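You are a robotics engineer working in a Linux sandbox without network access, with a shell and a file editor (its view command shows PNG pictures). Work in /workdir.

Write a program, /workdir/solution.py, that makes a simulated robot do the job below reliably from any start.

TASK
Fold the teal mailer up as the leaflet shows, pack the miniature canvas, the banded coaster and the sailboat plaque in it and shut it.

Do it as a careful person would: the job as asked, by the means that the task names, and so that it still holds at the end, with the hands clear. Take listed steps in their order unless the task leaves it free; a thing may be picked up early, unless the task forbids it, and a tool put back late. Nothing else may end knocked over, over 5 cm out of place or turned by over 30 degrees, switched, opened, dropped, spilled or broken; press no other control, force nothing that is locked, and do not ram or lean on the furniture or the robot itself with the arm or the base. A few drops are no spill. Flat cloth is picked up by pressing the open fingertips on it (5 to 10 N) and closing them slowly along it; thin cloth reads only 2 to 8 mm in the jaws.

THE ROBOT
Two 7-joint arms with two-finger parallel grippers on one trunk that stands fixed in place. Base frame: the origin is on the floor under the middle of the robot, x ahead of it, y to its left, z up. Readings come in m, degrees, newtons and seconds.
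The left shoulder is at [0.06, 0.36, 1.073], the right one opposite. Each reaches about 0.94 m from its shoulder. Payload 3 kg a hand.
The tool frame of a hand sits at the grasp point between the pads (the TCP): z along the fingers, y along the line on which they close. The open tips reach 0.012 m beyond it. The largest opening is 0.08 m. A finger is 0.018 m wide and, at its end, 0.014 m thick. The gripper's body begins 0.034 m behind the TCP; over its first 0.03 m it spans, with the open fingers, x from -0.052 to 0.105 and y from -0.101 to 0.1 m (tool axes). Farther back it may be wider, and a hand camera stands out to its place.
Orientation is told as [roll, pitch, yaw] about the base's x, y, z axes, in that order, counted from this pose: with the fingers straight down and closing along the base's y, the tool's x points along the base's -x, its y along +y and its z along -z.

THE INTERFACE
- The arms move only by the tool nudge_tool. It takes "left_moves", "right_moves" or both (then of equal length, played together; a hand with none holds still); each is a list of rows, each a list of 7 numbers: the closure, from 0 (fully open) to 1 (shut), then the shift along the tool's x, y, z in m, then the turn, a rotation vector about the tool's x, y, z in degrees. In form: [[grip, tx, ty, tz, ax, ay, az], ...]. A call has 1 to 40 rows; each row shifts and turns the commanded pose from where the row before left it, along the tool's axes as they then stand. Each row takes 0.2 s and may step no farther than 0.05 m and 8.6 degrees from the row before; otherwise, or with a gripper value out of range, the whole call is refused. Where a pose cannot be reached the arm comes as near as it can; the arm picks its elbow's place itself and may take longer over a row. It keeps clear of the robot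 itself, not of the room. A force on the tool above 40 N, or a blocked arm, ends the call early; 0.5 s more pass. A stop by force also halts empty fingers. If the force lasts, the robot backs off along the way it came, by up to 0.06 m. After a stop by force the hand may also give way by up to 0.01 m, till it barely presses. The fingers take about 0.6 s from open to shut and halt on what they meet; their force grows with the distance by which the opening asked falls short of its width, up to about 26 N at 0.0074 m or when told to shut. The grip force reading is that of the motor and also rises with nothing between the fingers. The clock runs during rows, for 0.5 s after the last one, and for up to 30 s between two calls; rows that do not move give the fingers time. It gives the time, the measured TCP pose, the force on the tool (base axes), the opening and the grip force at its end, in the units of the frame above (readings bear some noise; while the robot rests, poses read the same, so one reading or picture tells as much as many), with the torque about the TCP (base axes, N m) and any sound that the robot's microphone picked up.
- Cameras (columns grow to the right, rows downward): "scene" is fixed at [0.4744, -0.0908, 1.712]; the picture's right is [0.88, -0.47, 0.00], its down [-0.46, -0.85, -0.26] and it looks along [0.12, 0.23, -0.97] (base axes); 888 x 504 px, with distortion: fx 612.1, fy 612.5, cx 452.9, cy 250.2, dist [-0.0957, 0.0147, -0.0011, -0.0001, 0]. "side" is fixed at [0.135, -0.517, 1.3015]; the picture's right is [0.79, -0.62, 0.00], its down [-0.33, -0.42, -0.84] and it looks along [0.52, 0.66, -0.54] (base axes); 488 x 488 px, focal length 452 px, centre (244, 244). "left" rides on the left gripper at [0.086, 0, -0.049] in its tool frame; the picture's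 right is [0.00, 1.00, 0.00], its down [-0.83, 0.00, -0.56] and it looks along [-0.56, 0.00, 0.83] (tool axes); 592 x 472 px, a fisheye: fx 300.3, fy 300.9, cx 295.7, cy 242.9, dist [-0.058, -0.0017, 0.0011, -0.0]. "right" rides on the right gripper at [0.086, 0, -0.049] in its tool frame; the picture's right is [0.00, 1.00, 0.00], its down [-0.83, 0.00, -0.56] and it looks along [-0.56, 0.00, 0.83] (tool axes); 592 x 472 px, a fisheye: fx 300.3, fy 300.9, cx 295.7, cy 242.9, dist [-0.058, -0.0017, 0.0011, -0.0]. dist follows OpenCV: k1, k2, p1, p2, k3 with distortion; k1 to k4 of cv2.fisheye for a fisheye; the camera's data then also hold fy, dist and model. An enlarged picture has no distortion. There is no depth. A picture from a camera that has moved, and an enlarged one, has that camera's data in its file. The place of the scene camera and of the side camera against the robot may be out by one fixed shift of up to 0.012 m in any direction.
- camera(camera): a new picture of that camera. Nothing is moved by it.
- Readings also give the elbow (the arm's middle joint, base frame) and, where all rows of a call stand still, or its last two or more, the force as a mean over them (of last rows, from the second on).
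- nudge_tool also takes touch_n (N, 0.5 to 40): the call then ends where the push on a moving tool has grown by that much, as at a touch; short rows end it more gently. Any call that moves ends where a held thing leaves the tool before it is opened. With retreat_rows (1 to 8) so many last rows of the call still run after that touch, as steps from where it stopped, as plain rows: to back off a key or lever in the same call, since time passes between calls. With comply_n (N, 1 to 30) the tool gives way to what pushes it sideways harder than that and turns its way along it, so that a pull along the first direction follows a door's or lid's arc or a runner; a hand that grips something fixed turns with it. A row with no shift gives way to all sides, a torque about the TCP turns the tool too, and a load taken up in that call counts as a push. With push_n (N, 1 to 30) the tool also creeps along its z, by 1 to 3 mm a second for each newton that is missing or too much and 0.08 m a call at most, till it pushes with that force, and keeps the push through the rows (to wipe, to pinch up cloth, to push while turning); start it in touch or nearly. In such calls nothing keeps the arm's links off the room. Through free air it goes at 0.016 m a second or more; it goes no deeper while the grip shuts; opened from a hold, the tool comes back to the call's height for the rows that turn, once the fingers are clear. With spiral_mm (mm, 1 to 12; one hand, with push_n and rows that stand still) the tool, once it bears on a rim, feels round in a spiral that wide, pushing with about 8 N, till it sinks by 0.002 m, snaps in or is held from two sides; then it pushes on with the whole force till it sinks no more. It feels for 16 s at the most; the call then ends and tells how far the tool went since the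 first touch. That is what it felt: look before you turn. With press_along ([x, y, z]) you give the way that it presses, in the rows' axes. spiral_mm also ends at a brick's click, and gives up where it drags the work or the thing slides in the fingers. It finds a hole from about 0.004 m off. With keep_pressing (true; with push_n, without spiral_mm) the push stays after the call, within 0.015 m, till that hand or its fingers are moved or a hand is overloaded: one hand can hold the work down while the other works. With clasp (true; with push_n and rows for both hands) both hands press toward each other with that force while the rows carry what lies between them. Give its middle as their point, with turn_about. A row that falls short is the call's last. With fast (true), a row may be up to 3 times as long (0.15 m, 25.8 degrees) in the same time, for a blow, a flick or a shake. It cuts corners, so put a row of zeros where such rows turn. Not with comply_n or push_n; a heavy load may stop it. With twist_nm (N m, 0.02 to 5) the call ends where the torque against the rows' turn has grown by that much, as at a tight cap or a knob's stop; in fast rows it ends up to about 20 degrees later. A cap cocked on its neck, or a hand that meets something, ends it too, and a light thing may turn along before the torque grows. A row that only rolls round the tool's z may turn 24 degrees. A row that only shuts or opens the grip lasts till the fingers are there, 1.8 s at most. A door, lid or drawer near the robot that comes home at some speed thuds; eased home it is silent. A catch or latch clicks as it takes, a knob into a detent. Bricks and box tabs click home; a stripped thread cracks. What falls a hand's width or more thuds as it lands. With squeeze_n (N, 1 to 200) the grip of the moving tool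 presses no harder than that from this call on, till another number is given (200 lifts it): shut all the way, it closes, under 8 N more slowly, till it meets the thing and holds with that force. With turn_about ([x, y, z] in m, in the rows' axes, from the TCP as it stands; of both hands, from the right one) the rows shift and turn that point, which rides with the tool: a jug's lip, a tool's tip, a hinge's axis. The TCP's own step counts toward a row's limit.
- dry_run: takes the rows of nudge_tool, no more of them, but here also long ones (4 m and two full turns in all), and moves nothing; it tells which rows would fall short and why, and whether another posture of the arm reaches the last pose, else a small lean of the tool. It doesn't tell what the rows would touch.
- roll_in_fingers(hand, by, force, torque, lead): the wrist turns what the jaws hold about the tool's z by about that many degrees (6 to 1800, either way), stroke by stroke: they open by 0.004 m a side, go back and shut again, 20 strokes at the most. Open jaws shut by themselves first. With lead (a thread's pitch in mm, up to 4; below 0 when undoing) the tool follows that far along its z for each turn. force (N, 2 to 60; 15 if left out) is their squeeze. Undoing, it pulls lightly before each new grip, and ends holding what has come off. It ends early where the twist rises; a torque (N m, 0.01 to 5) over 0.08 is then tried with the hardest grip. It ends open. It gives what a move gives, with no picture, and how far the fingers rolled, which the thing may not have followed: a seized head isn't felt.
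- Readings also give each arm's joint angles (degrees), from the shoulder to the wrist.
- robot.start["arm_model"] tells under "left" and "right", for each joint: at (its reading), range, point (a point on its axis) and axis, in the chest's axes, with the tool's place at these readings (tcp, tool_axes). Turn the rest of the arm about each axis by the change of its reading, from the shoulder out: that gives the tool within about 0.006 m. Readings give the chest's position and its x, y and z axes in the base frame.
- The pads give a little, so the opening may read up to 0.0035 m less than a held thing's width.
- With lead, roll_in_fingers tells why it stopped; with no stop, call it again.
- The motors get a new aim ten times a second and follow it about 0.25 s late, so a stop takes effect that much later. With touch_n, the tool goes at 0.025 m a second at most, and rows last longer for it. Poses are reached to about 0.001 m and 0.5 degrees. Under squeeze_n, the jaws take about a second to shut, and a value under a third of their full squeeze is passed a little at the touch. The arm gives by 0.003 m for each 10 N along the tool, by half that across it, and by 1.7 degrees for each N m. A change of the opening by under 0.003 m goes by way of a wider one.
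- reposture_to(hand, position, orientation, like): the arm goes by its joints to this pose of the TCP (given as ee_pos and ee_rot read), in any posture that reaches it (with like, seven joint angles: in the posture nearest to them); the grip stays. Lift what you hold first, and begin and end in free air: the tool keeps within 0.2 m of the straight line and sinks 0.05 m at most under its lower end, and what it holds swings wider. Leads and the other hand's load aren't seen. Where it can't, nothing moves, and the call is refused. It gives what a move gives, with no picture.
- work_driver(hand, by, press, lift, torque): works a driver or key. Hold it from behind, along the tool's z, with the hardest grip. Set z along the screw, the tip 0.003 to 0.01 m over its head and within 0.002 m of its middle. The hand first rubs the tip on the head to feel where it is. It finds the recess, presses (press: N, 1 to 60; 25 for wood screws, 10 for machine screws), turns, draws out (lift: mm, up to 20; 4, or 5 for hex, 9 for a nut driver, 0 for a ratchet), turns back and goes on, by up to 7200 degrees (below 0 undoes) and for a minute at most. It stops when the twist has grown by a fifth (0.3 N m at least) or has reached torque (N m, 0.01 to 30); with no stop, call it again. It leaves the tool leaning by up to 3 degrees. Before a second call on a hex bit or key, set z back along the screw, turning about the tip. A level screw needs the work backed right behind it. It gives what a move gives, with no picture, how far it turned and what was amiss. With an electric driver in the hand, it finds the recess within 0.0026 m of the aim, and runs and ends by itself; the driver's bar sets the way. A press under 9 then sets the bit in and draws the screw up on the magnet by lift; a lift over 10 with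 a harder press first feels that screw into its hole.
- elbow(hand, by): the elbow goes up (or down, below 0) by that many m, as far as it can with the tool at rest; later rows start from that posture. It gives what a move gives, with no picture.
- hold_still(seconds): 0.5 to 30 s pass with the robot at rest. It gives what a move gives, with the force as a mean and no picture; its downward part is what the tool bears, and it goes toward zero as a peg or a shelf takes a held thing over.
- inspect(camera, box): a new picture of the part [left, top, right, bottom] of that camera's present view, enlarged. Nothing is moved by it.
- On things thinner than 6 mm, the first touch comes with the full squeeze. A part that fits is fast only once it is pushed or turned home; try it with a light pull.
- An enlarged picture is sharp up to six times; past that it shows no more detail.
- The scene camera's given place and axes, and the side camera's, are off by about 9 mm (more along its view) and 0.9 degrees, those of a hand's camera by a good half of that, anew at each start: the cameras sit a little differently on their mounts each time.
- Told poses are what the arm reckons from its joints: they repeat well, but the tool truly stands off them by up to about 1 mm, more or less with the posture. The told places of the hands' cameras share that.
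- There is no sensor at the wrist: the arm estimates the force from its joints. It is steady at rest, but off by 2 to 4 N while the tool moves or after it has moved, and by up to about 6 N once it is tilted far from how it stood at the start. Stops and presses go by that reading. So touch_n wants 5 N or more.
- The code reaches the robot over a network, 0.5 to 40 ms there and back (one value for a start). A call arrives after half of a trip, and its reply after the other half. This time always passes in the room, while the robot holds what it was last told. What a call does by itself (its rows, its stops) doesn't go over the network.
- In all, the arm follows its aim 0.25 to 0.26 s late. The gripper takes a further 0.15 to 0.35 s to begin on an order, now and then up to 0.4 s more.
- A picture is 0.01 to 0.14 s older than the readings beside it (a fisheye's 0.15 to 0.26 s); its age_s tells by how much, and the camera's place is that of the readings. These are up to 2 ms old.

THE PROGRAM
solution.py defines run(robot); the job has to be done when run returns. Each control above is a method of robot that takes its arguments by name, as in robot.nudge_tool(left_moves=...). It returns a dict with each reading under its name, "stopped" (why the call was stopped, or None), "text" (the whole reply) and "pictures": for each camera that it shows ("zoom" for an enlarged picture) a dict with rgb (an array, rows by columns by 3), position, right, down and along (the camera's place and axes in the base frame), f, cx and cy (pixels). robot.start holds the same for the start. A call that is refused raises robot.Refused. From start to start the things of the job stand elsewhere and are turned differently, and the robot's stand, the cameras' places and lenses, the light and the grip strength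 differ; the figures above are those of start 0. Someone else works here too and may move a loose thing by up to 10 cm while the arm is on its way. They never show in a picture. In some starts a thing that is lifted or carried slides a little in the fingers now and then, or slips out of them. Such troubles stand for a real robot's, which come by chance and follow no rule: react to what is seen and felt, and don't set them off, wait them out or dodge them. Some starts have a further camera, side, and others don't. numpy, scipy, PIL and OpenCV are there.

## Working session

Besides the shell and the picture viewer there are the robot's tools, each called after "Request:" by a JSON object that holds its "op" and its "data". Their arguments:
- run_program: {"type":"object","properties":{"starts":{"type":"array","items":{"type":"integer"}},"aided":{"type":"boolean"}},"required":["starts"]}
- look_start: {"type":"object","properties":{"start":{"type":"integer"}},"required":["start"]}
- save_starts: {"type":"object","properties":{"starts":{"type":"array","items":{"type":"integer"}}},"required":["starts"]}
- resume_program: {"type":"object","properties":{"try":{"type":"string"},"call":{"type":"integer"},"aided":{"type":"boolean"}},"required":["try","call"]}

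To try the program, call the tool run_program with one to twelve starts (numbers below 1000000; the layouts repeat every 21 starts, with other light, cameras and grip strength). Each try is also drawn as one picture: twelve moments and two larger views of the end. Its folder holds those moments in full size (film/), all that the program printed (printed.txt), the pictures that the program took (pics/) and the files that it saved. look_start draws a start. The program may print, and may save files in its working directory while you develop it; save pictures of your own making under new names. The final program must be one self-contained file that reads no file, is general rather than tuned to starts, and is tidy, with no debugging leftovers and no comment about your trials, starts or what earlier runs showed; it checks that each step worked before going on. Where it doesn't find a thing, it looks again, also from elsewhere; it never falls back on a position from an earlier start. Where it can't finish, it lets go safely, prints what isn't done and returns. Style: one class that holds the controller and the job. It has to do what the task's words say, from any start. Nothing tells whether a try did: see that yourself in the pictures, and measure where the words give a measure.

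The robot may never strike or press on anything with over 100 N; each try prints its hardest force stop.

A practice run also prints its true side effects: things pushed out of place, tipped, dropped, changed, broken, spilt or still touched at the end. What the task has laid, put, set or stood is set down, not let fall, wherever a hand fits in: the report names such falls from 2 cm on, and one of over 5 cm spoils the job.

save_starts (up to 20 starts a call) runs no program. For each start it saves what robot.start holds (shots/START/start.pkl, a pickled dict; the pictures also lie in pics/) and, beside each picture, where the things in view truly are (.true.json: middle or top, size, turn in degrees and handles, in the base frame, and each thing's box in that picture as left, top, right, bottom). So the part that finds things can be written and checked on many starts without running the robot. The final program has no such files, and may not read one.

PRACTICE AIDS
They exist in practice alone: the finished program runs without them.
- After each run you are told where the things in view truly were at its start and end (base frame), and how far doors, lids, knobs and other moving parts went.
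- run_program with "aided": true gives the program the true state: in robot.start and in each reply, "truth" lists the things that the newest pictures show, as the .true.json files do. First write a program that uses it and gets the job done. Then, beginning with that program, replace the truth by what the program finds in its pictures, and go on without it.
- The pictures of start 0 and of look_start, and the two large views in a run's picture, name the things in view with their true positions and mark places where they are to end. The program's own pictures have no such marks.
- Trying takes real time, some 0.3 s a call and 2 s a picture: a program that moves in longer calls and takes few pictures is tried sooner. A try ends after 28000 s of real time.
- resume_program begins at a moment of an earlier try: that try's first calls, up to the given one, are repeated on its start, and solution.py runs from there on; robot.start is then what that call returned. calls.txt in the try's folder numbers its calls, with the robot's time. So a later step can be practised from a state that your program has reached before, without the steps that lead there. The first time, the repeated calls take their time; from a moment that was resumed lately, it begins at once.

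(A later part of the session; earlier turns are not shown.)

```bash
cd /workdir; cat > sheet.py <<'E'
import pickle
from PIL import Image, ImageDraw
ims=[Image.fromarray(pickle.load(open(f'shots/{s}/start.pkl','rb'))['pictures']['scene']['rgb']) for s in range(21)]
for k in range(2):
    W=Image.new('RGB',(3*666,4*378))
    for i,im in enumerate(ims[k*12:(k+1)*12]):
        im=im.resize((666,378)); ImageDraw.Draw(im).text((5,5),str(k*12+i),fill=(255,0,0))
        W.paste(im,((i%3)*666,(i//3)*378))
    W.save(f'v/sheet{k}.png')
E
python3 sheet.py; python3 - <<'E'
import json,glob
seen={}
for s in range(40):
    for f in glob.glob(f'/workdir/shots/{s}/pics/*.true.json'):
        for t in json.load(open(f))['things']:
            if t['name'] not in seen: seen[t['name']]=(s,t)
for k,(s,t) in seen.items():
    t=dict(t); t.pop('box',None); print(s,t)
E
```

```text
0 {'name': 'teal mailer', 'centre': [0.53, 0.16, 0.741], 'size': [0.186, 0.113, 0.003], 'yaw': -85.0, 'tilt': 0, 'foot_top_z': [0.74, 0.743]}
0 {'name': 'miniature canvas', 'centre': [0.781, -0.11, 0.748], 'size': [0.076, 0.052, 0.017], 'yaw': -43.0, 'tilt': 0, 'foot_top_z': [0.74, 0.757]}
0 {'name': 'teal mailer inside', 'top': [0.534, 0.161, 0.743], 'size': [0.142, 0.086], 'yaw': -85.0}
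0 {'name': 'banded coaster', 'centre': [0.53, -0.142, 0.748], 'size': [0.054, 0.054, 0.016], 'yaw': 116.0, 'tilt': 0, 'foot_top_z': [0.74, 0.756]}
0 {'name': 'sailboat plaque', 'centre': [0.678, -0.086, 0.749], 'size': [0.064, 0.03, 0.018], 'yaw': -98.0, 'tilt': 0, 'foot_top_z': [0.74, 0.758]}
0 {'name': 'teal mailer front wall', 'centre': [0.445, 0.153, 0.741], 'moves': 'turns', 'axis': [-0.08, 1.0, 0.0], 'pivot': [0.474, 0.156, 0.741], 'now': 0.0, 'shut_open': [90.0, 0.0]}
0 {'name': 'teal mailer left outer wall', 'centre': [0.52, 0.282, 0.741], 'moves': 'turns', 'axis': [1.0, 0.08, 0.0], 'pivot': [0.522, 0.253, 0.741], 'now': -0.0, 'shut_open': [90.0, 0.0]}
0 {'name': 'teal mailer back wall', 'centre': [0.615, 0.168, 0.741], 'moves': 'turns', 'axis': [0.08, -1.0, 0.0], 'pivot': [0.586, 0.165, 0.741], 'now': -0.0, 'shut_open': [90.0, 0.0]}
0 {'name': 'teal mailer left front ear', 'centre': [0.437, 0.268, 0.741], 'handles': [[0.439, 0.287, 0.741]], 'moves': 'turns', 'axis': [1.0, 0.08, 0.0], 'pivot': [0.437, 0.243, 0.741], 'now': -0.0, 'shut_open': [90.0, 0.0]}
0 {'name': 'teal mailer left back ear', 'centre': [0.604, 0.282, 0.741], 'handles': [[0.599, 0.301, 0.741]], 'moves': 'turns', 'axis': [1.0, 0.08, 0.0], 'pivot': [0.608, 0.257, 0.741], 'now': 0.0, 'shut_open': [90.0, 0.0]}
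0 {'name': 'teal mailer left wall top', 'centre': [0.517, 0.315, 0.741], 'moves': 'turns', 'axis': [1.0, 0.08, 0.0], 'pivot': [0.517, 0.311, 0.741], 'now': 0.0, 'shut_open': [90.0, 0.0]}
0 {'name': 'teal mailer right outer wall', 'centre': [0.54, 0.038, 0.741], 'moves': 'turns', 'axis': [-1.0, -0.08, 0.0], 'pivot': [0.538, 0.067, 0.741], 'now': -0.0, 'shut_open': [90.0, 0.0]}
0 {'name': 'teal mailer left inner wall', 'centre': [0.514, 0.346, 0.741], 'handles': [[0.513, 0.367, 0.741]], 'moves': 'turns', 'axis': [1.0, 0.08, 0.0], 'pivot': [0.517, 0.318, 0.741], 'now': 0.0, 'shut_open': [90.0, 0.0]}
0 {'name': 'teal mailer right front ear', 'centre': [0.456, 0.039, 0.741], 'handles': [[0.461, 0.02, 0.741]], 'moves': 'turns', 'axis': [-1.0, -0.08, 0.0], 'pivot': [0.452, 0.063, 0.741], 'now': -0.0, 'shut_open': [90.0, 0.0]}
0 {'name': 'teal mailer right back ear', 'centre': [0.624, 0.053, 0.741], 'handles': [[0.621, 0.033, 0.741]], 'moves': 'turns', 'axis': [-1.0, -0.08, 0.0], 'pivot': [0.624, 0.078, 0.741], 'now': 0.0, 'shut_open': [90.0, 0.0]}
0 {'name': 'teal mailer lid', 'centre': [0.699, 0.175, 0.741], 'moves': 'turns', 'axis': [0.08, -1.0, 0.0], 'pivot': [0.644, 0.17, 0.741], 'now': -0.0, 'shut_open': [90.0, 0.0]}
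1 {'name': 'teal mailer left lid wing', 'centre': [0.594, 0.188, 0.741], 'handles': [[0.61, 0.204, 0.741]], 'moves': 'turns', 'axis': [0.97, -0.23, 0.0], 'pivot': [0.587, 0.168, 0.741], 'now': 0.0, 'shut_open': [90.0, 0.0]}
1 {'name': 'teal mailer tuck flap', 'centre': [0.647, 0.069, 0.741], 'handles': [[0.664, 0.065, 0.741]], 'moves': 'turns', 'axis': [-0.23, -0.97, 0.0], 'pivot': [0.622, 0.075, 0.741], 'now': -0.0, 'shut_open': [90.0, 0.0]}
1 {'name': 'mailer leaflet', 'centre': [0.818, 0.042, 0.873], 'size': [0.42, 0.193, 0.265], 'yaw': -96.0, 'tilt': 0, 'foot_top_z': [0.74, 1.005]}
1 {'name': 'teal mailer right lid wing', 'centre': [0.546, -0.013, 0.741], 'handles': [[0.553, -0.035, 0.741]], 'moves': 'turns', 'axis': [-0.97, 0.23, 0.0], 'pivot': [0.548, 0.008, 0.741], 'now': 0.0, 'shut_open': [90.0, 0.0]}
1 {'name': 'holed disc', 'centre': [0.535, 0.459, 0.75], 'size': [0.11, 0.11, 0.02], 'yaw': -90.0, 'tilt': 0, 'foot_top_z': [0.74, 0.76]}
2 {'name': 'teal mailer right wall top', 'centre': [0.728, 0.17, 0.741], 'moves': 'turns', 'axis': [0.39, -0.92, 0.0], 'pivot': [0.725, 0.169, 0.741], 'now': 0.0, 'shut_open': [90.0, 0.0]}
3 {'name': 'teal mailer right inner wall', 'centre': [0.633, 0.208, 0.741], 'handles': [[0.652, 0.217, 0.741]], 'moves': 'turns', 'axis': [0.44, -0.9, 0.0], 'pivot': [0.607, 0.195, 0.741], 'now': 0.0, 'shut_open': [90.0, 0.0]}
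9 {'name': 'top knob', 'centre': [0.37, 0.464, 0.76], 'size': [0.032, 0.032, 0.022], 'yaw': -90.0, 'tilt': 0, 'foot_top_z': [0.749, 0.771]}
21 {'name': 'spacer tube', 'centre': [0.47, 0.538, 0.787], 'size': [0.022, 0.022, 0.06], 'yaw': -90.0, 'tilt': 0, 'foot_top_z': [0.757, 0.817]}
35 {'name': 'second light switch rocker', 'centre': [0.986, -0.213, 1.193], 'handles': [[0.987, -0.213, 1.173]], 'moves': 'turns', 'axis': [0.0, -1.0, 0.0], 'pivot': [0.987, -0.213, 1.193], 'now': 7.0, 'shut_open': [-7.0, 7.0]}
```

View /workdir/v/sheet0.png

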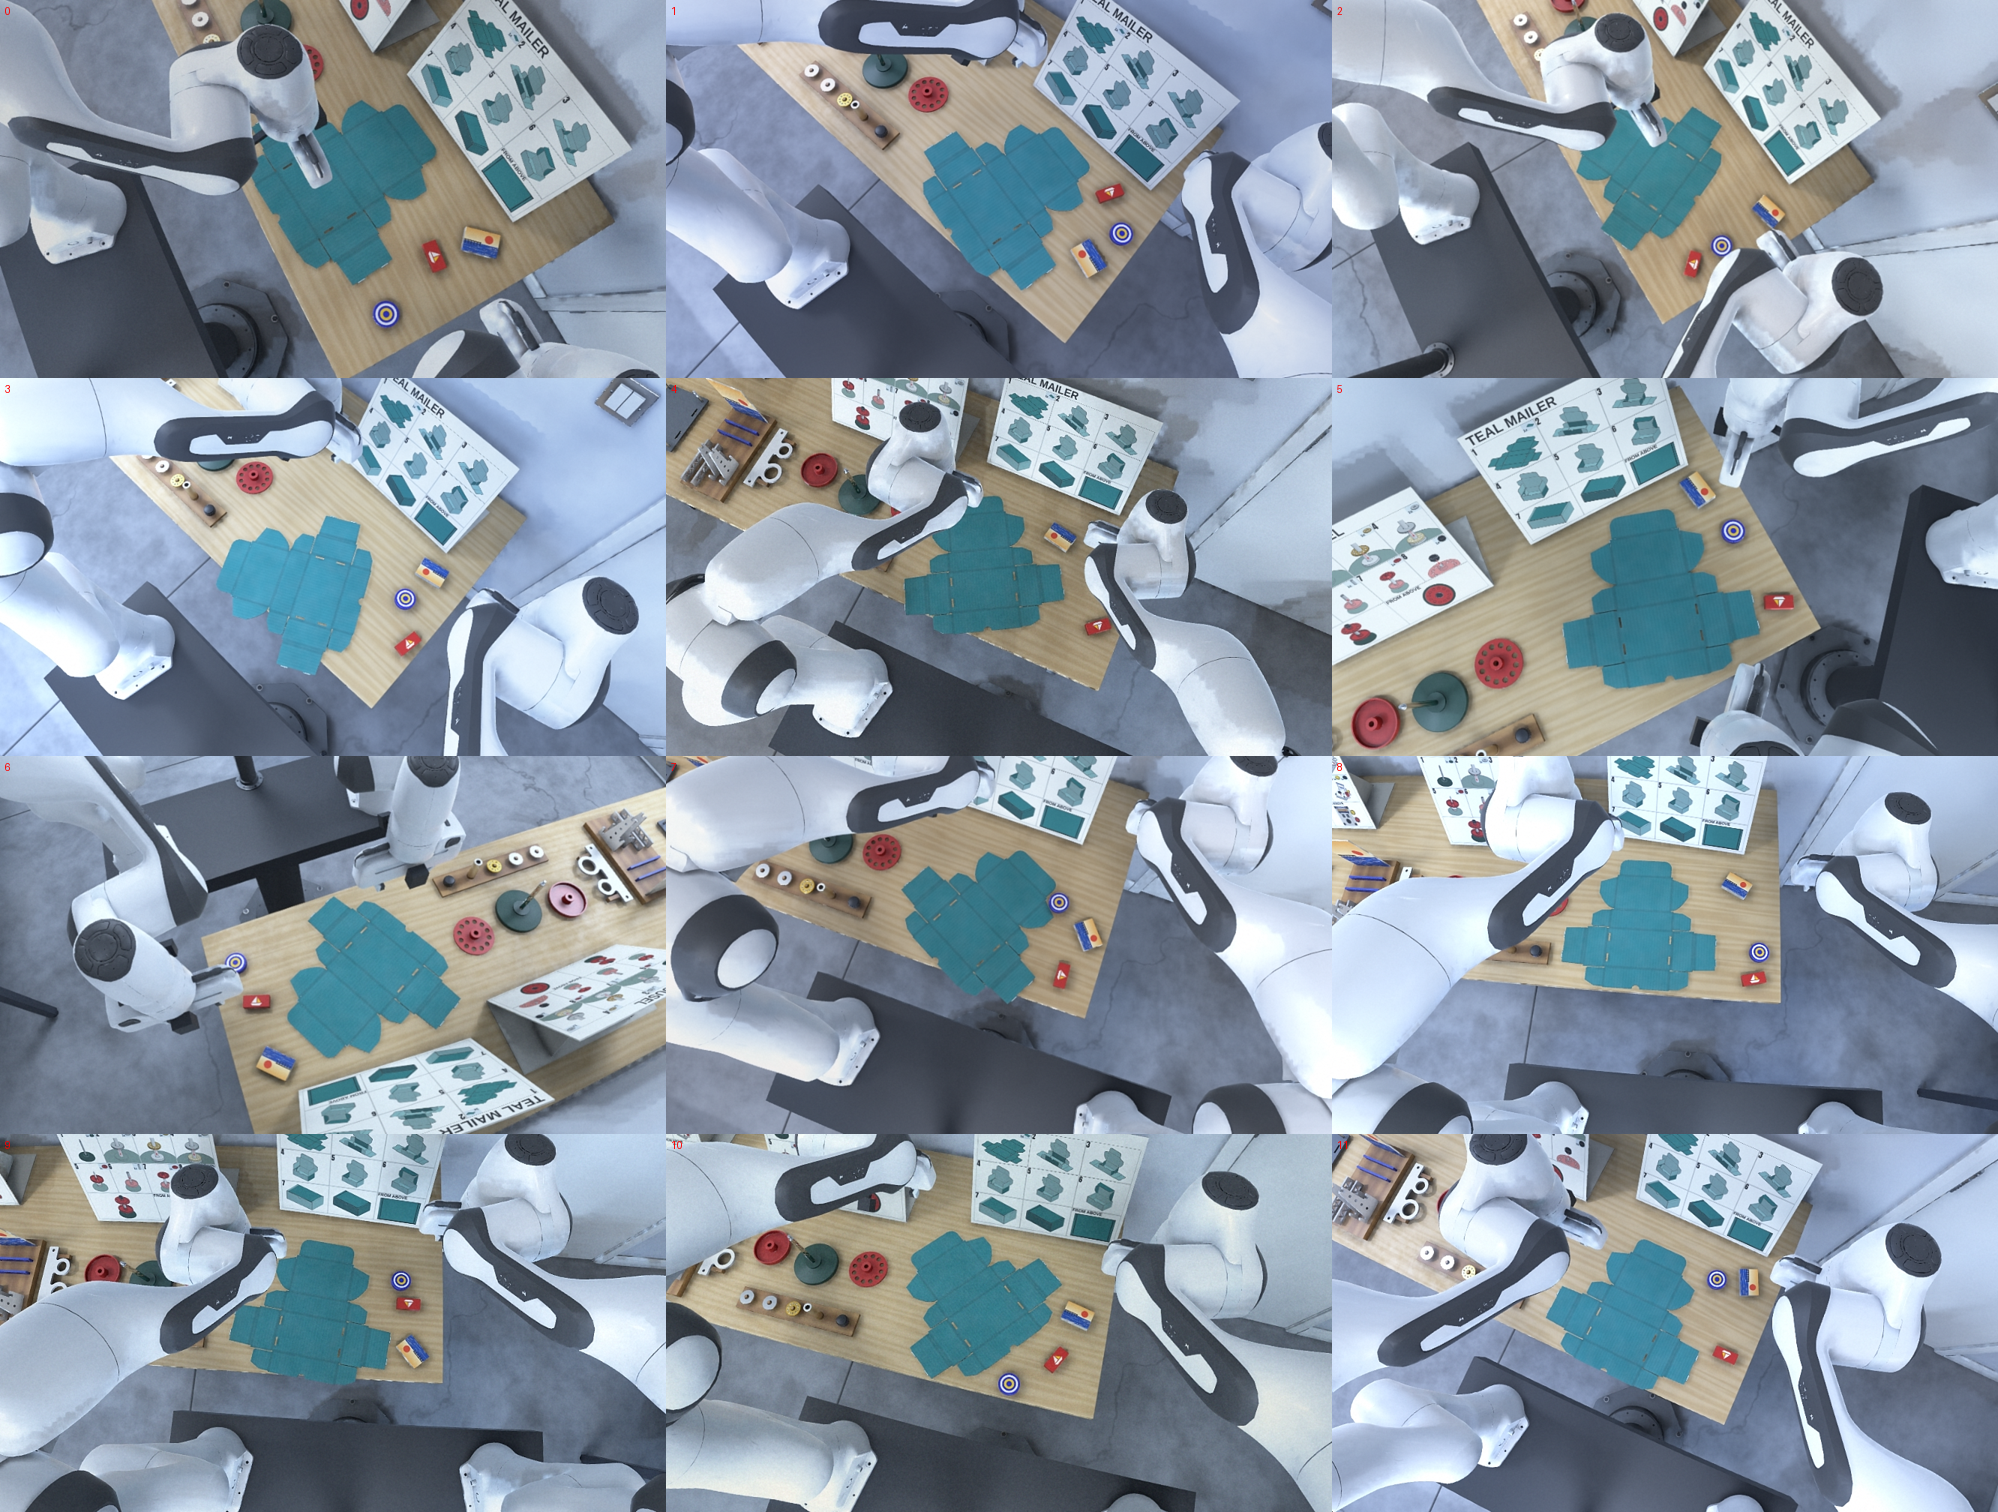

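View /workdir/v/sheet1.png

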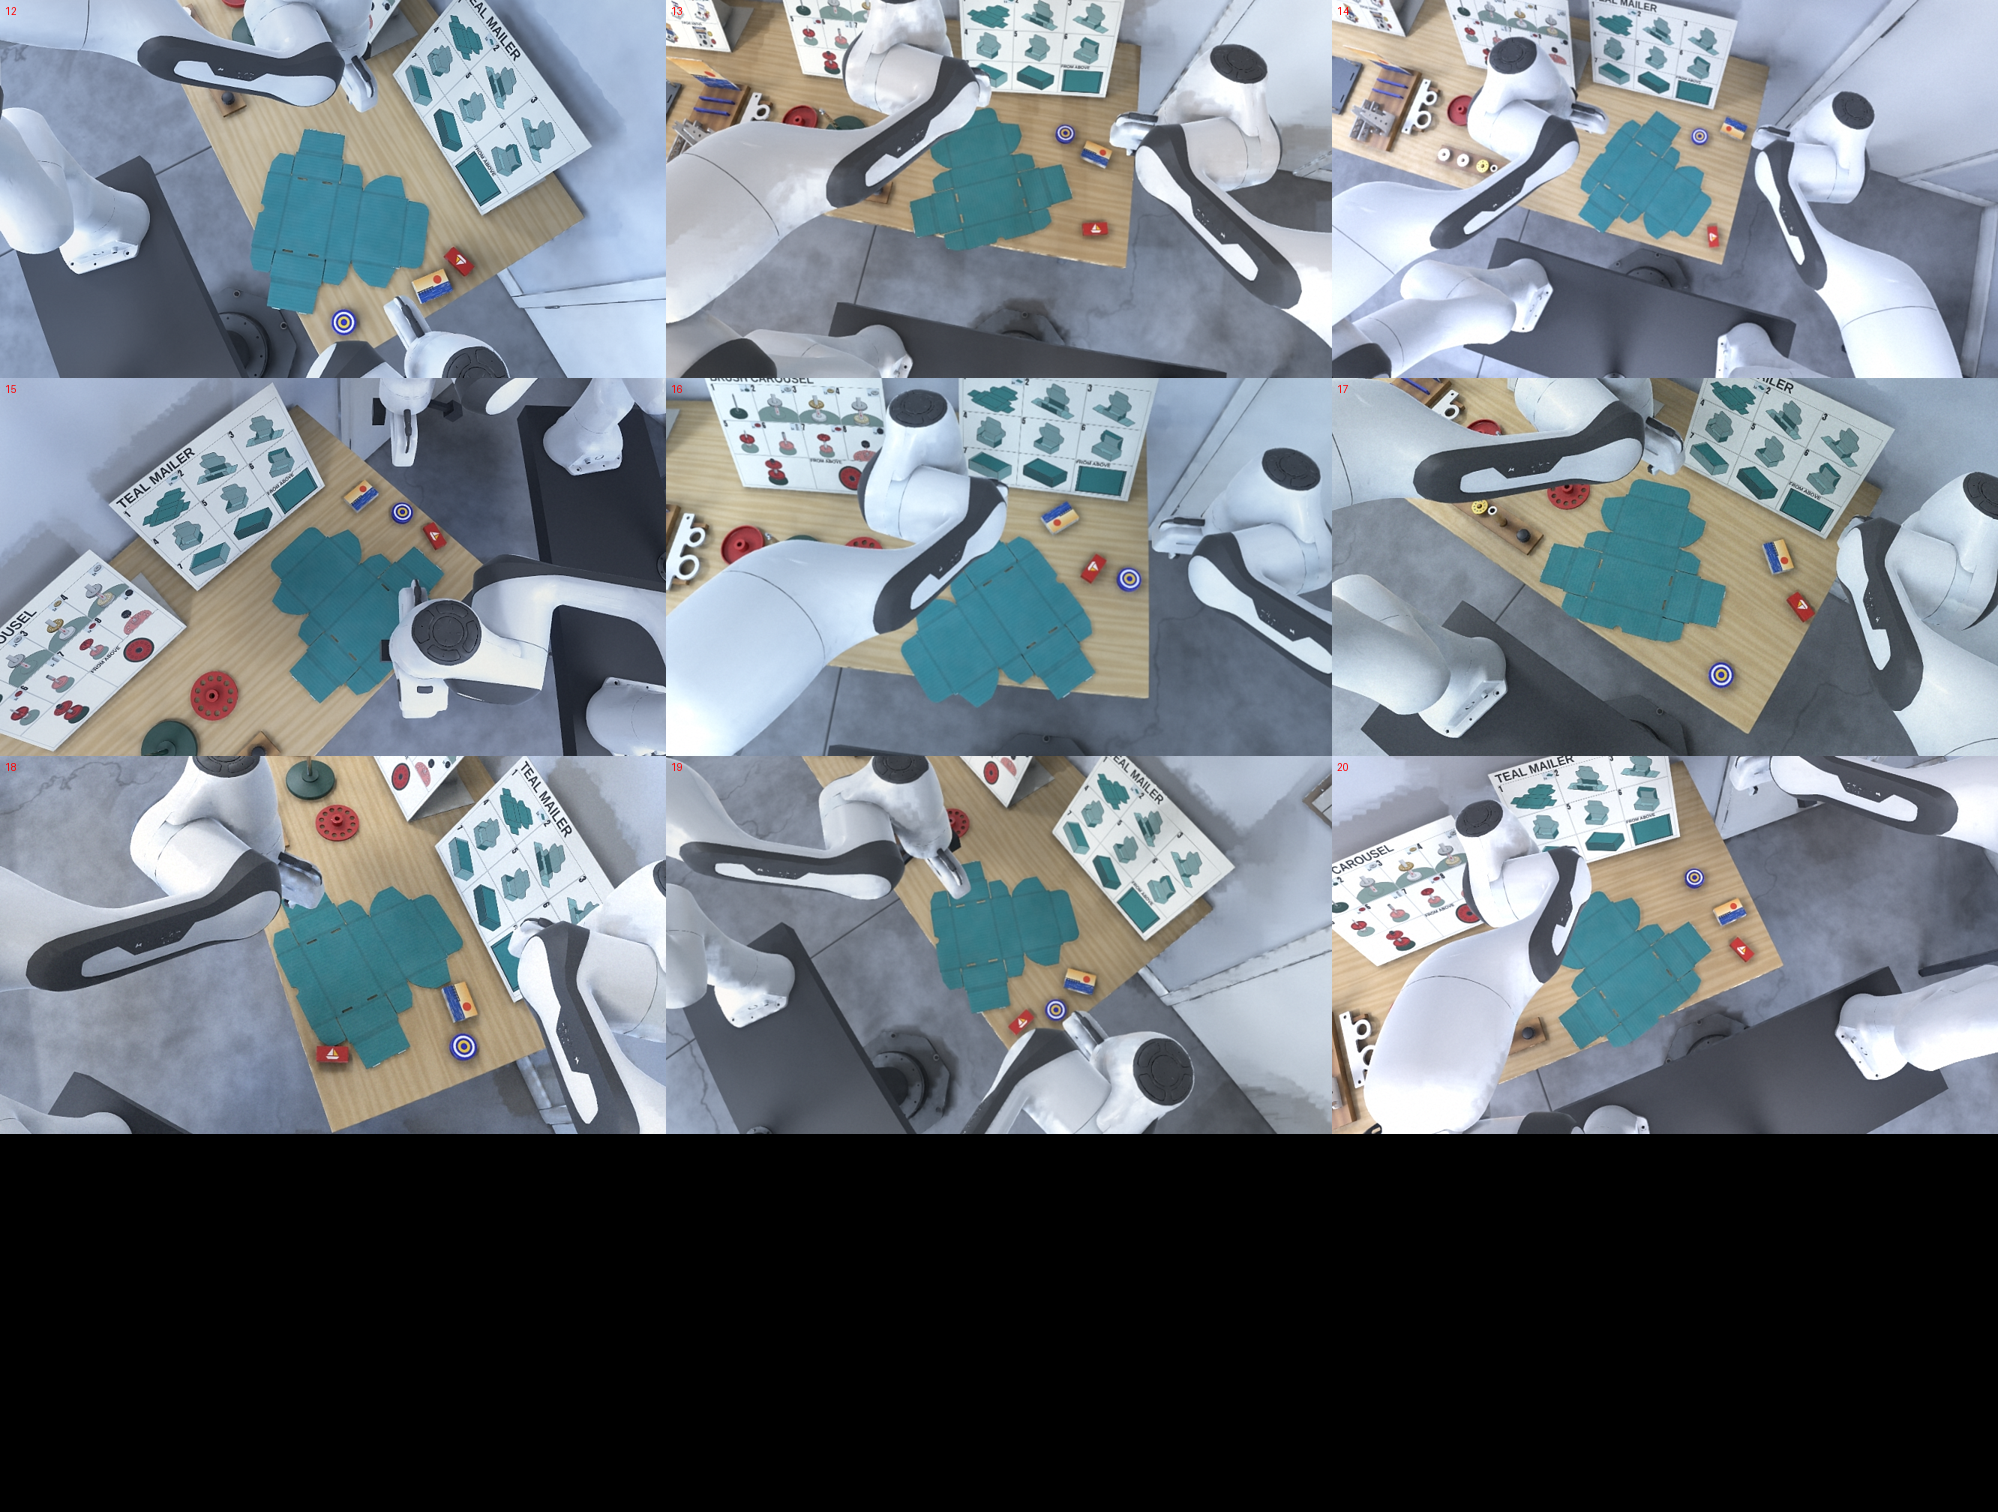

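```bash
cd /workdir; cat > solution.py <<'E'
import numpy as np
from PIL import Image
def run(robot):
    r=robot.inspect(camera='scene',box=[200,0,640,230])
    print(r['text']); print({k:(v if k!='rgb' else v.shape) for k,v in r['pictures']['zoom'].items()})
    robot.inspect(camera='scene',box=[210,40,360,150])
    robot.inspect(camera='scene',box=[320,10,480,130])
    robot.inspect(camera='scene',box=[420,0,600,120])
    robot.inspect(camera='scene',box=[230,110,400,230])
    robot.inspect(camera='scene',box=[330,70,500,190])
    robot.inspect(camera='scene',box=[440,40,620,160])
    robot.inspect(camera='scene',box=[290,160,600,430])
    r=robot.camera(camera='left'); print(r.keys(), r['text'])
E
```

```text
(no output)
```

Request:
{"op": "run_program", "data": {"starts": [5]}}

```text
start 5: the program ran to its end; ended at 1 s after 9 calls; force stops 0; side effects: none; picture: runs/003_start5/film.png
truly, at the start (base frame, m): teal mailer middle [0.668, 0.042, 0.741], turned -152.0 degrees; miniature canvas middle [0.689, -0.295, 0.748], turned 144.0 degrees; teal mailer inside top [0.67, 0.038, 0.743], turned -152.0 degrees; banded coaster middle [0.58, -0.223, 0.748], turned -61.0 degrees; sailboat plaque middle [0.435, -0.096, 0.749], turned 19.0 degrees; teal mailer right lid wing middle [0.658, -0.157, 0.741], turned to 0.0 degrees (shut 90.0, open 0.0); teal mailer tuck flap middle [0.787, -0.178, 0.741], turned to -0.0 degrees (shut 90.0, open 0.0); teal mailer right back ear middle [0.607, -0.087, 0.741], turned to 0.0 degrees (shut 90.0, open 0.0); teal mailer lid middle [0.749, -0.107, 0.741], turned to -0.0 degrees (shut 90.0, open 0.0); teal mailer right front ear middle [0.527, 0.061, 0.741], turned to -0.0 degrees (shut 90.0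, open 0.0); teal mailer front wall middle [0.628, 0.117, 0.741], turned to 0.0 degrees (shut 90.0, open 0.0); mailer leaflet middle [0.944, -0.266, 0.873], turned -133.0 degrees; teal mailer right inner wall middle [0.504, -0.047, 0.741], turned to 0.0 degrees (shut 90.0, open 0.0); teal mailer back wall middle [0.709, -0.033, 0.741], turned to -0.0 degrees (shut 90.0, open 0.0); teal mailer right wall top middle [0.532, -0.032, 0.741], turned to 0.0 degrees (shut 90.0, open 0.0); teal mailer right outer wall middle [0.56, -0.016, 0.741], turned to -0.0 degrees (shut 90.0, open 0.0)
truly, at the end (base frame, m): teal mailer middle [0.668, 0.042, 0.741], turned -152.0 degrees; miniature canvas middle [0.689, -0.295, 0.748], turned 144.0 degrees; teal mailer inside top [0.67, 0.038, 0.743], turned -152.0 degrees; banded coaster middle [0.58, -0.223, 0.748], turned -61.0 degrees; sailboat plaque middle [0.435, -0.096, 0.749], turned 19.0 degrees; teal mailer right lid wing middle [0.658, -0.157, 0.741], turned to 0.0 degrees (shut 90.0, open 0.0); teal mailer tuck flap middle [0.787, -0.178, 0.741], turned to -0.0 degrees (shut 90.0, open 0.0); teal mailer right back ear middle [0.607, -0.087, 0.741], turned to 0.0 degrees (shut 90.0, open 0.0); teal mailer lid middle [0.749, -0.107, 0.741], turned to -0.0 degrees (shut 90.0, open 0.0); teal mailer right front ear middle [0.527, 0.061, 0.741], turned to -0.0 degrees (shut 90.0, open 0.0); teal mailer front wall middle [0.628, 0.117, 0.741], turned to 0.0 degrees (shut 90.0, open 0.0); mailer leaflet middle [0.944, -0.266, 0.873], turned -133.0 degrees; teal mailer right inner wall middle [0.504, -0.047, 0.741], turned to 0.0 degrees (shut 90.0, open 0.0); teal mailer back wall middle [0.709, -0.033, 0.741], turned to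 -0.0 degrees (shut 90.0, open 0.0); teal mailer right wall top middle [0.532, -0.032, 0.741], turned to 0.0 degrees (shut 90.0, open 0.0); teal mailer right outer wall middle [0.56, -0.016, 0.741], turned to -0.0 degrees (shut 90.0, open 0.0)
truly, parts that move: teal mailer right lid wing turns from 90 (shut) to 0 (open) degrees: 0 at the start, 0 to 0 on the way, 0 at the end; teal mailer tuck flap turns from 90 (shut) to 0 (open) degrees: -0 at the start, -0 to -0 on the way, -0 at the end; teal mailer right back ear turns from 90 (shut) to 0 (open) degrees: 0 at the start, 0 to 0 on the way, 0 at the end; teal mailer lid turns from 90 (shut) to 0 (open) degrees: -0 at the start, -0 to -0 on the way, -0 at the end; teal mailer right front ear turns from 90 (shut) to 0 (open) degrees: -0 at the start, -0 to -0 on the way, -0 at the end; teal mailer front wall turns from 90 (shut) to 0 (open) degrees: 0 at the start, 0 to 0 on the way, 0 at the end; teal mailer right inner wall turns from 90 (shut) to 0 (open) degrees: 0 at the start, 0 to 0 on the way, 0 at the end; teal mailer back wall turns from 90 (shut) to 0 (open) degrees: -0 at the start, -0 to -0 on the way, -0 at the end
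1.96 times; it has an f, cx and cy of its own
{'position': array([0.6114, 0.1221, 1.7375]), 'right': array([-0.9485, -0.3169,  0.    ]), 'down': array([-0.3082,  0.9225, -0.2322]), 'along': array([ 0.0736, -0.2203, -0.9727]), 'f': 1157.5, 'cx': 512.0, 'cy': 525.0, 'age_s': 0.09, 'rgb': (505, 888, 3)}
dict_keys(['stopped', 'text', 'taken', 'pictures']) taken
```

```bash
cd /workdir; ls -R runs/003_start5; cat runs/003_start5/calls.txt; python3 - <<'E'
from PIL import Image
import glob
fs=sorted(glob.glob('runs/003_start5/pics/*zoom*.png'))
print(fs)
ims=[Image.open(f) for f in fs]
print([i.size for i in ims])
W=Image.new('RGB',(3*660,2*520))
for i,im in enumerate(ims[1:7]):
    im=im.copy(); im.thumbnail((660,520)); W.paste(im,((i%3)*660,(i//3)*520))
W.save('v/leaf.png')
E
```

```text
runs/003_start5:
calls.txt
film
film.png
pics
printed.txt
solution.py

runs/003_start5/film:
00_0s.png
01_0s.png
02_0s.png
03_0s.png
04_0s.png
05_0s.png
06_1s.png
07_1s.png
08_1s.png
09_1s.png
10_1s.png
11_1s.png

runs/003_start5/pics:
000_left.json
000_left.png
000_right.json
000_right.png
000_scene.json
000_scene.png
000_side.json
000_side.png
001_zoom.json
001_zoom.png
002_zoom.json
002_zoom.png
003_zoom.json
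003_zoom.png
004_zoom.json
004_zoom.png
005_zoom.json
005_zoom.png
006_zoom.json
006_zoom.png
007_zoom.json
007_zoom.png
008_zoom.json
008_zoom.png
009_left.json
009_left.png
1 0.1 s inspect
2 0.1 s inspect
3 0.2 s inspect
4 0.2 s inspect
5 0.3 s inspect
6 0.3 s inspect
7 0.4 s inspect
8 0.5 s inspect
9 0.5 s camera
['runs/003_start5/pics/001_zoom.png', 'runs/003_start5/pics/002_zoom.png', 'runs/003_start5/pics/003_zoom.png', 'runs/003_start5/pics/004_zoom.png', 'runs/003_start5/pics/005_zoom.png', 'runs/003_start5/pics/006_zoom.png', 'runs/003_start5/pics/007_zoom.png', 'runs/003_start5/pics/008_zoom.png']
[(888, 505), (888, 505), (888, 505), (888, 505), (888, 505), (888, 505), (888, 505), (888, 505)]
```

View /workdir/v/leaf.png

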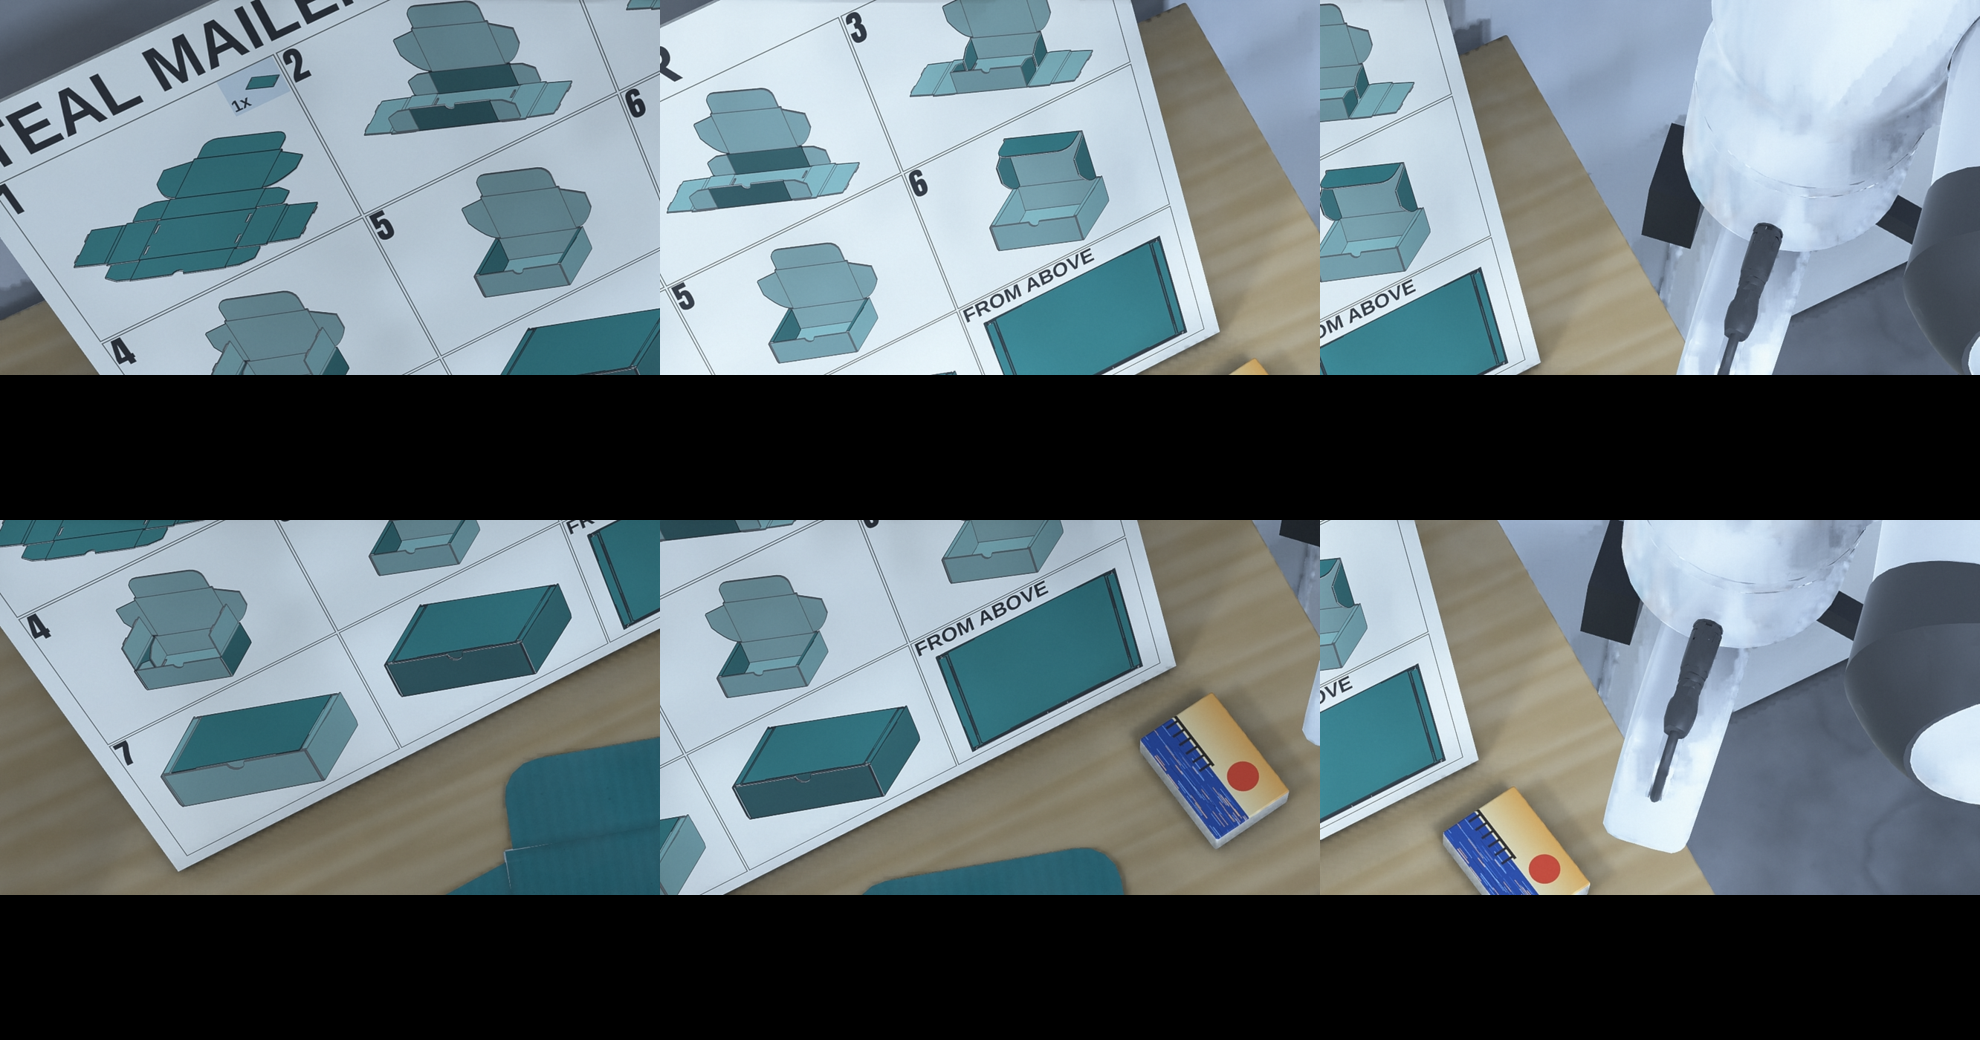

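View /workdir/runs/003_start5/pics/008_zoom.png

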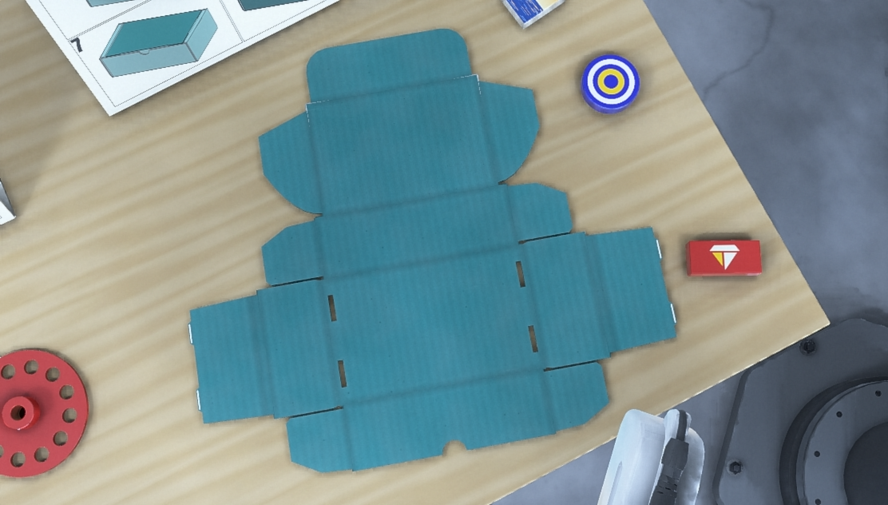

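View /workdir/runs/003_start5/film.png

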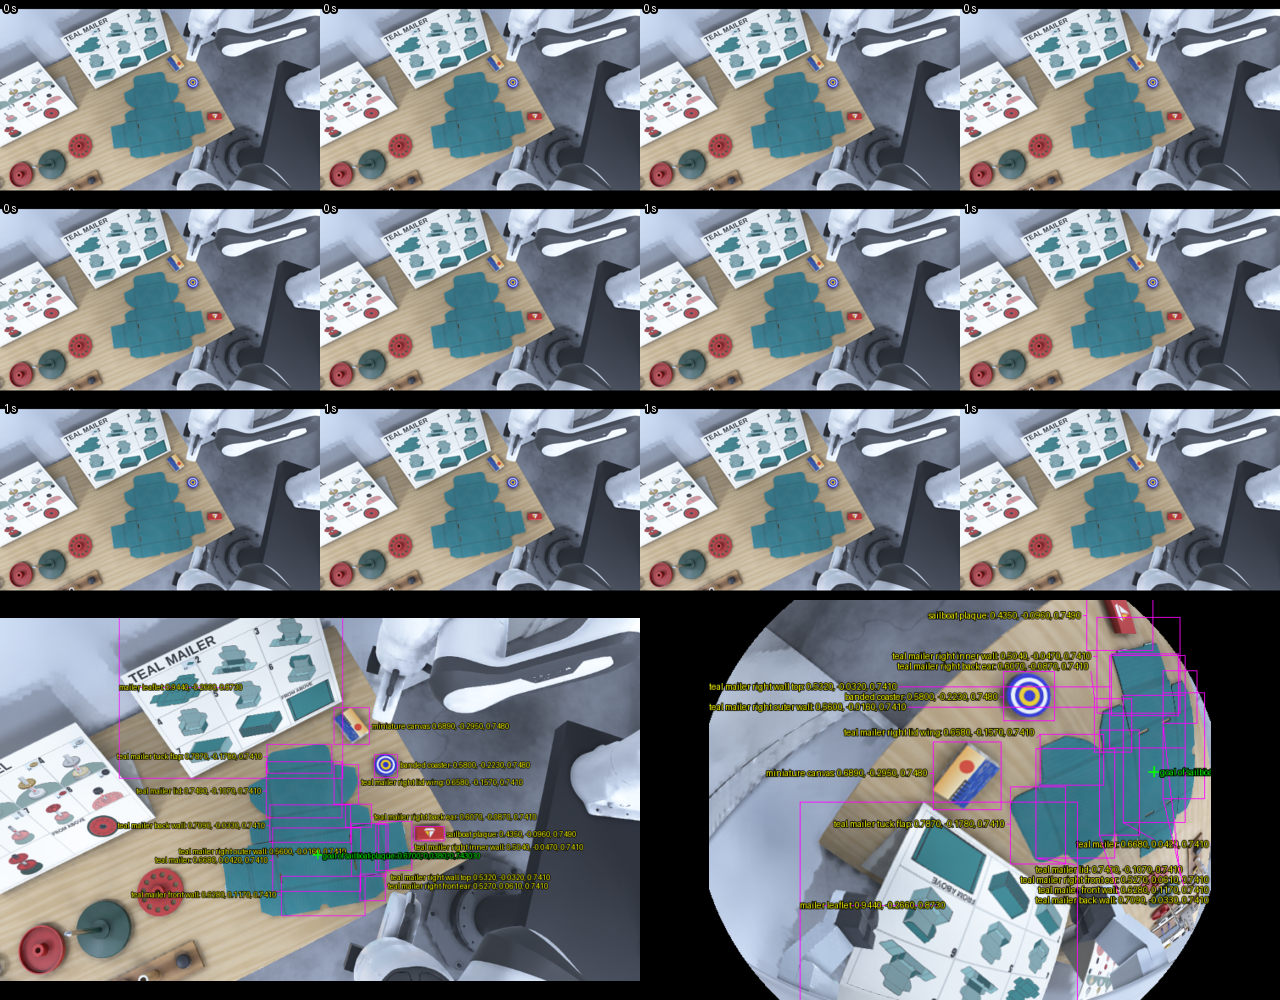

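```bash
cd /workdir; python3 - <<'E'
import json,glob,numpy as np,collections
acc=collections.defaultdict(list)
for s in range(21):
    th={}
    for f in glob.glob(f'shots/{s}/pics/*.true.json')+glob.glob(f'shots/{s+21}/pics/*.true.json'):
        for t in json.load(open(f))['things']: th[t['name']]=t
    m=th['teal mailer']; c=np.array(m['centre'][:2]); 
    a=np.radians(m['yaw'])
    if 'teal mailer lid' in th:
        d=np.array(th['teal mailer lid']['centre'][:2])-c; a=np.arctan2(d[1],d[0])-np.pi/2
    U=np.array([np.cos(a),np.sin(a)]);V=np.array([-U[1],U[0]])
    for n,t in th.items():
        if n.startswith('teal mailer '):
            for k in ('centre','pivot','handles','top'):
                if k in t:
                    p=np.array(t[k]).reshape(-1)[:2]-c
                    acc[n,k].append([p@U,p@V])
    lf=th.get('mailer leaflet')
    print(s,m['centre'][:2],m['yaw'],lf and (lf['centre'],lf['yaw']))
for k in sorted(acc): print(k,np.round(np.mean(acc[k],0)*1000,1),np.round(np.std(acc[k],0)*1000,1),len(acc[k]))
E
cat > lib.py <<'E'
import numpy as np, time
from scipy.spatial.transform import Rotation as Rot
R0=np.diag([-1.,1.,-1.])
def rot_of(e): return Rot.from_euler('xyz',e,degrees=True).as_matrix()@R0
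def eul_of(R): return Rot.from_matrix(R@R0).as_euler('xyz',degrees=True)
E
cat > solution.py <<'E'
import numpy as np, os, sys, time
def run(robot):
    print(os.getcwd())
    try:
        sys.path.insert(0,'/workdir'); import lib; print('import ok')
    except Exception as e: print('import fail',e)
    print([t['name'] for t in robot.start['truth']] if isinstance(robot.start['truth'],list) else robot.start['truth'].keys())
    t=time.time()
    r=robot.nudge_tool(left_moves=[[0,0,0,0.02,0,0,5]]*4)
    print(time.time()-t, list(r.keys()), list(r['pictures']), r['text'])
    print([t['name'] for t in r['truth']])
    t=time.time()
    r=robot.nudge_tool(left_moves=[[1,0,0,0.0,0,0,0]]*40)
    print(time.time()-t, r['text'])
    t=time.time()
    r=robot.dry_run(left_moves=[[1,-0.5,0,0.0,0,0,0]])
    print(time.time()-t, list(r.keys()), r['text'])
    t=time.time()
    r=robot.hold_still(seconds=1)
    print(time.time()-t, list(r.keys()), r['text'])
    t=time.time()
    r=robot.camera(camera='left')
    print(time.time()-t, list(r.keys()), r['text'])
    r=robot.inspect(camera='left',box=[150,250,450,470])
    print(r['text'],{k:(v if k!='rgb' else v.shape) for k,v in r['pictures']['zoom'].items()})
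E
```

```text
0 [0.53, 0.16] -85.0 None
1 [0.404, 0.127] -103.0 ([0.818, 0.042, 0.873], -96.0)
2 [0.585, 0.11] 23.0 None
3 [0.465, 0.126] 26.0 ([0.889, 0.142, 0.873], -95.0)
4 [0.405, 0.165] -60.0 ([0.859, 0.11, 0.873], -90.0)
5 [0.668, 0.042] -152.0 ([0.944, -0.266, 0.873], -133.0)
6 [0.556, 0.154] -153.0 None
7 [0.395, 0.149] -118.0 ([0.842, 0.135, 0.873], -91.0)
8 [0.504, 0.18] -89.0 None
9 [0.386, 0.145] -97.0 ([0.836, 0.044, 0.873], -95.0)
10 [0.48, 0.098] -39.0 None
11 [0.391, 0.138] -91.0 None
12 [0.454, 0.157] -129.0 None
13 [0.497, 0.156] -66.0 None
14 [0.491, 0.142] 160.0 ([0.855, 0.148, 0.873], -88.0)
15 [0.627, 0.127] -135.0 None
16 [0.505, 0.123] 40.0 None
17 [0.418, 0.178] -72.0 None
18 [0.602, 0.091] -128.0 ([0.906, -0.198, 0.873], -135.0)
19 [0.595, 0.129] -115.0 None
20 [0.386, 0.165] -75.0 ([0.848, 0.095, 0.873], -95.0)
('teal mailer back wall', 'centre') [ 0.  85.7] [0.3 0.5] 21
('teal mailer back wall', 'pivot') [-0.  56.6] [0.4 0.4] 21
('teal mailer front wall', 'centre') [ -0.1 -85.2] [0.4 0.4] 15
('teal mailer front wall', 'pivot') [  0.  -56.5] [0.5 0.4] 15
('teal mailer inside', 'top') [0.1 4. ] [0.4 0.3] 21
('teal mailer left back ear', 'centre') [-114.8   84.2] [0.5 0.4] 20
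('teal mailer left back ear', 'handles') [-134.5   80.3] [0.4 0.5] 20
('teal mailer left back ear', 'pivot') [-90.   86.3] [0.4 0.5] 20
('teal mailer left front ear', 'centre') [-114.7  -84.2] [0.6 0.4] 16
('teal mailer left front ear', 'handles') [-134.3  -80.2] [0.5 0.5] 16
('teal mailer left front ear', 'pivot') [-89.9 -86.2] [0.5 0.4] 16
('teal mailer left inner wall', 'centre') [-186.7    0. ] [0.2 0.5] 14
('teal mailer left inner wall', 'handles') [-207.5   -0. ] [0.4 0.6] 14
('teal mailer left inner wall', 'pivot') [-1.581e+02 -1.000e-01] [0.4 0.4] 14
('teal mailer left lid wing', 'centre') [-103.5  170.4] [0.5 0.4] 15
('teal mailer left lid wing', 'handles') [-123.1  182. ] [0.5 0.4] 15
('teal mailer left lid wing', 'pivot') [-82.2 167.7] [0.6 0.4] 15
('teal mailer left outer wall', 'centre') [-1.225e+02  1.000e-01] [0.4 0.4] 19
('teal mailer left outer wall', 'pivot') [-93.3   0.1] [0.4 0.4] 19
('teal mailer left wall top', 'centre') [-1.548e+02  1.000e-01] [0.4 0.6] 17
('teal mailer left wall top', 'pivot') [-151.4   -0. ] [0.4 0.5] 17
('teal mailer lid', 'centre') [  0.  169.5] [0.  0.4] 16
('teal mailer lid', 'pivot') [1.000e-01 1.146e+02] [0.4 0.4] 16
('teal mailer right back ear', 'centre') [114.8  84.3] [0.5 0.4] 16
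('teal mailer right back ear', 'handles') [134.4  80.3] [0.4 0.4] 16
('teal mailer right back ear', 'pivot') [89.9 86.4] [0.4 0.5] 16
('teal mailer right front ear', 'centre') [115.1 -83.9] [0.4 0.7] 11
('teal mailer right front ear', 'handles') [134.3 -80.1] [0.4 0.5] 11
('teal mailer right front ear', 'pivot') [ 89.9 -86. ] [0.3 0.4] 11
('teal mailer right inner wall', 'centre') [186.6   0.3] [0.4 0.8] 12
('teal mailer right inner wall', 'handles') [2.073e+02 2.000e-01] [0.4 0.9] 12
('teal mailer right inner wall', 'pivot') [1.58e+02 1.00e-01] [0.2 0.6] 12
('teal mailer right lid wing', 'centre') [103.3 170.3] [0.5 0.4] 16
('teal mailer right lid wing', 'handles') [123.2 182.2] [0.4 0.5] 16
('teal mailer right lid wing', 'pivot') [ 82. 168.] [0.5 0.4] 16
('teal mailer right outer wall', 'centre') [1.224e+02 1.000e-01] [0.3 0.6] 14
('teal mailer right outer wall', 'pivot') [93.4  0.3] [0.3 0.5] 14
('teal mailer right wall top', 'centre') [155.    0.3] [0.3 0.7] 14
('teal mailer right wall top', 'pivot') [151.2   0.2] [0.4 0.5] 14
('teal mailer tuck flap', 'centre') [-1.000e-01  2.498e+02] [0.7 0.4] 16
('teal mailer tuck flap', 'handles') [-2.000e-01  2.674e+02] [0.8 0.4] 16
('teal mailer tuck flap', 'pivot') [-2.00e-01  2.24e+02] [0.7 0.3] 16
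```

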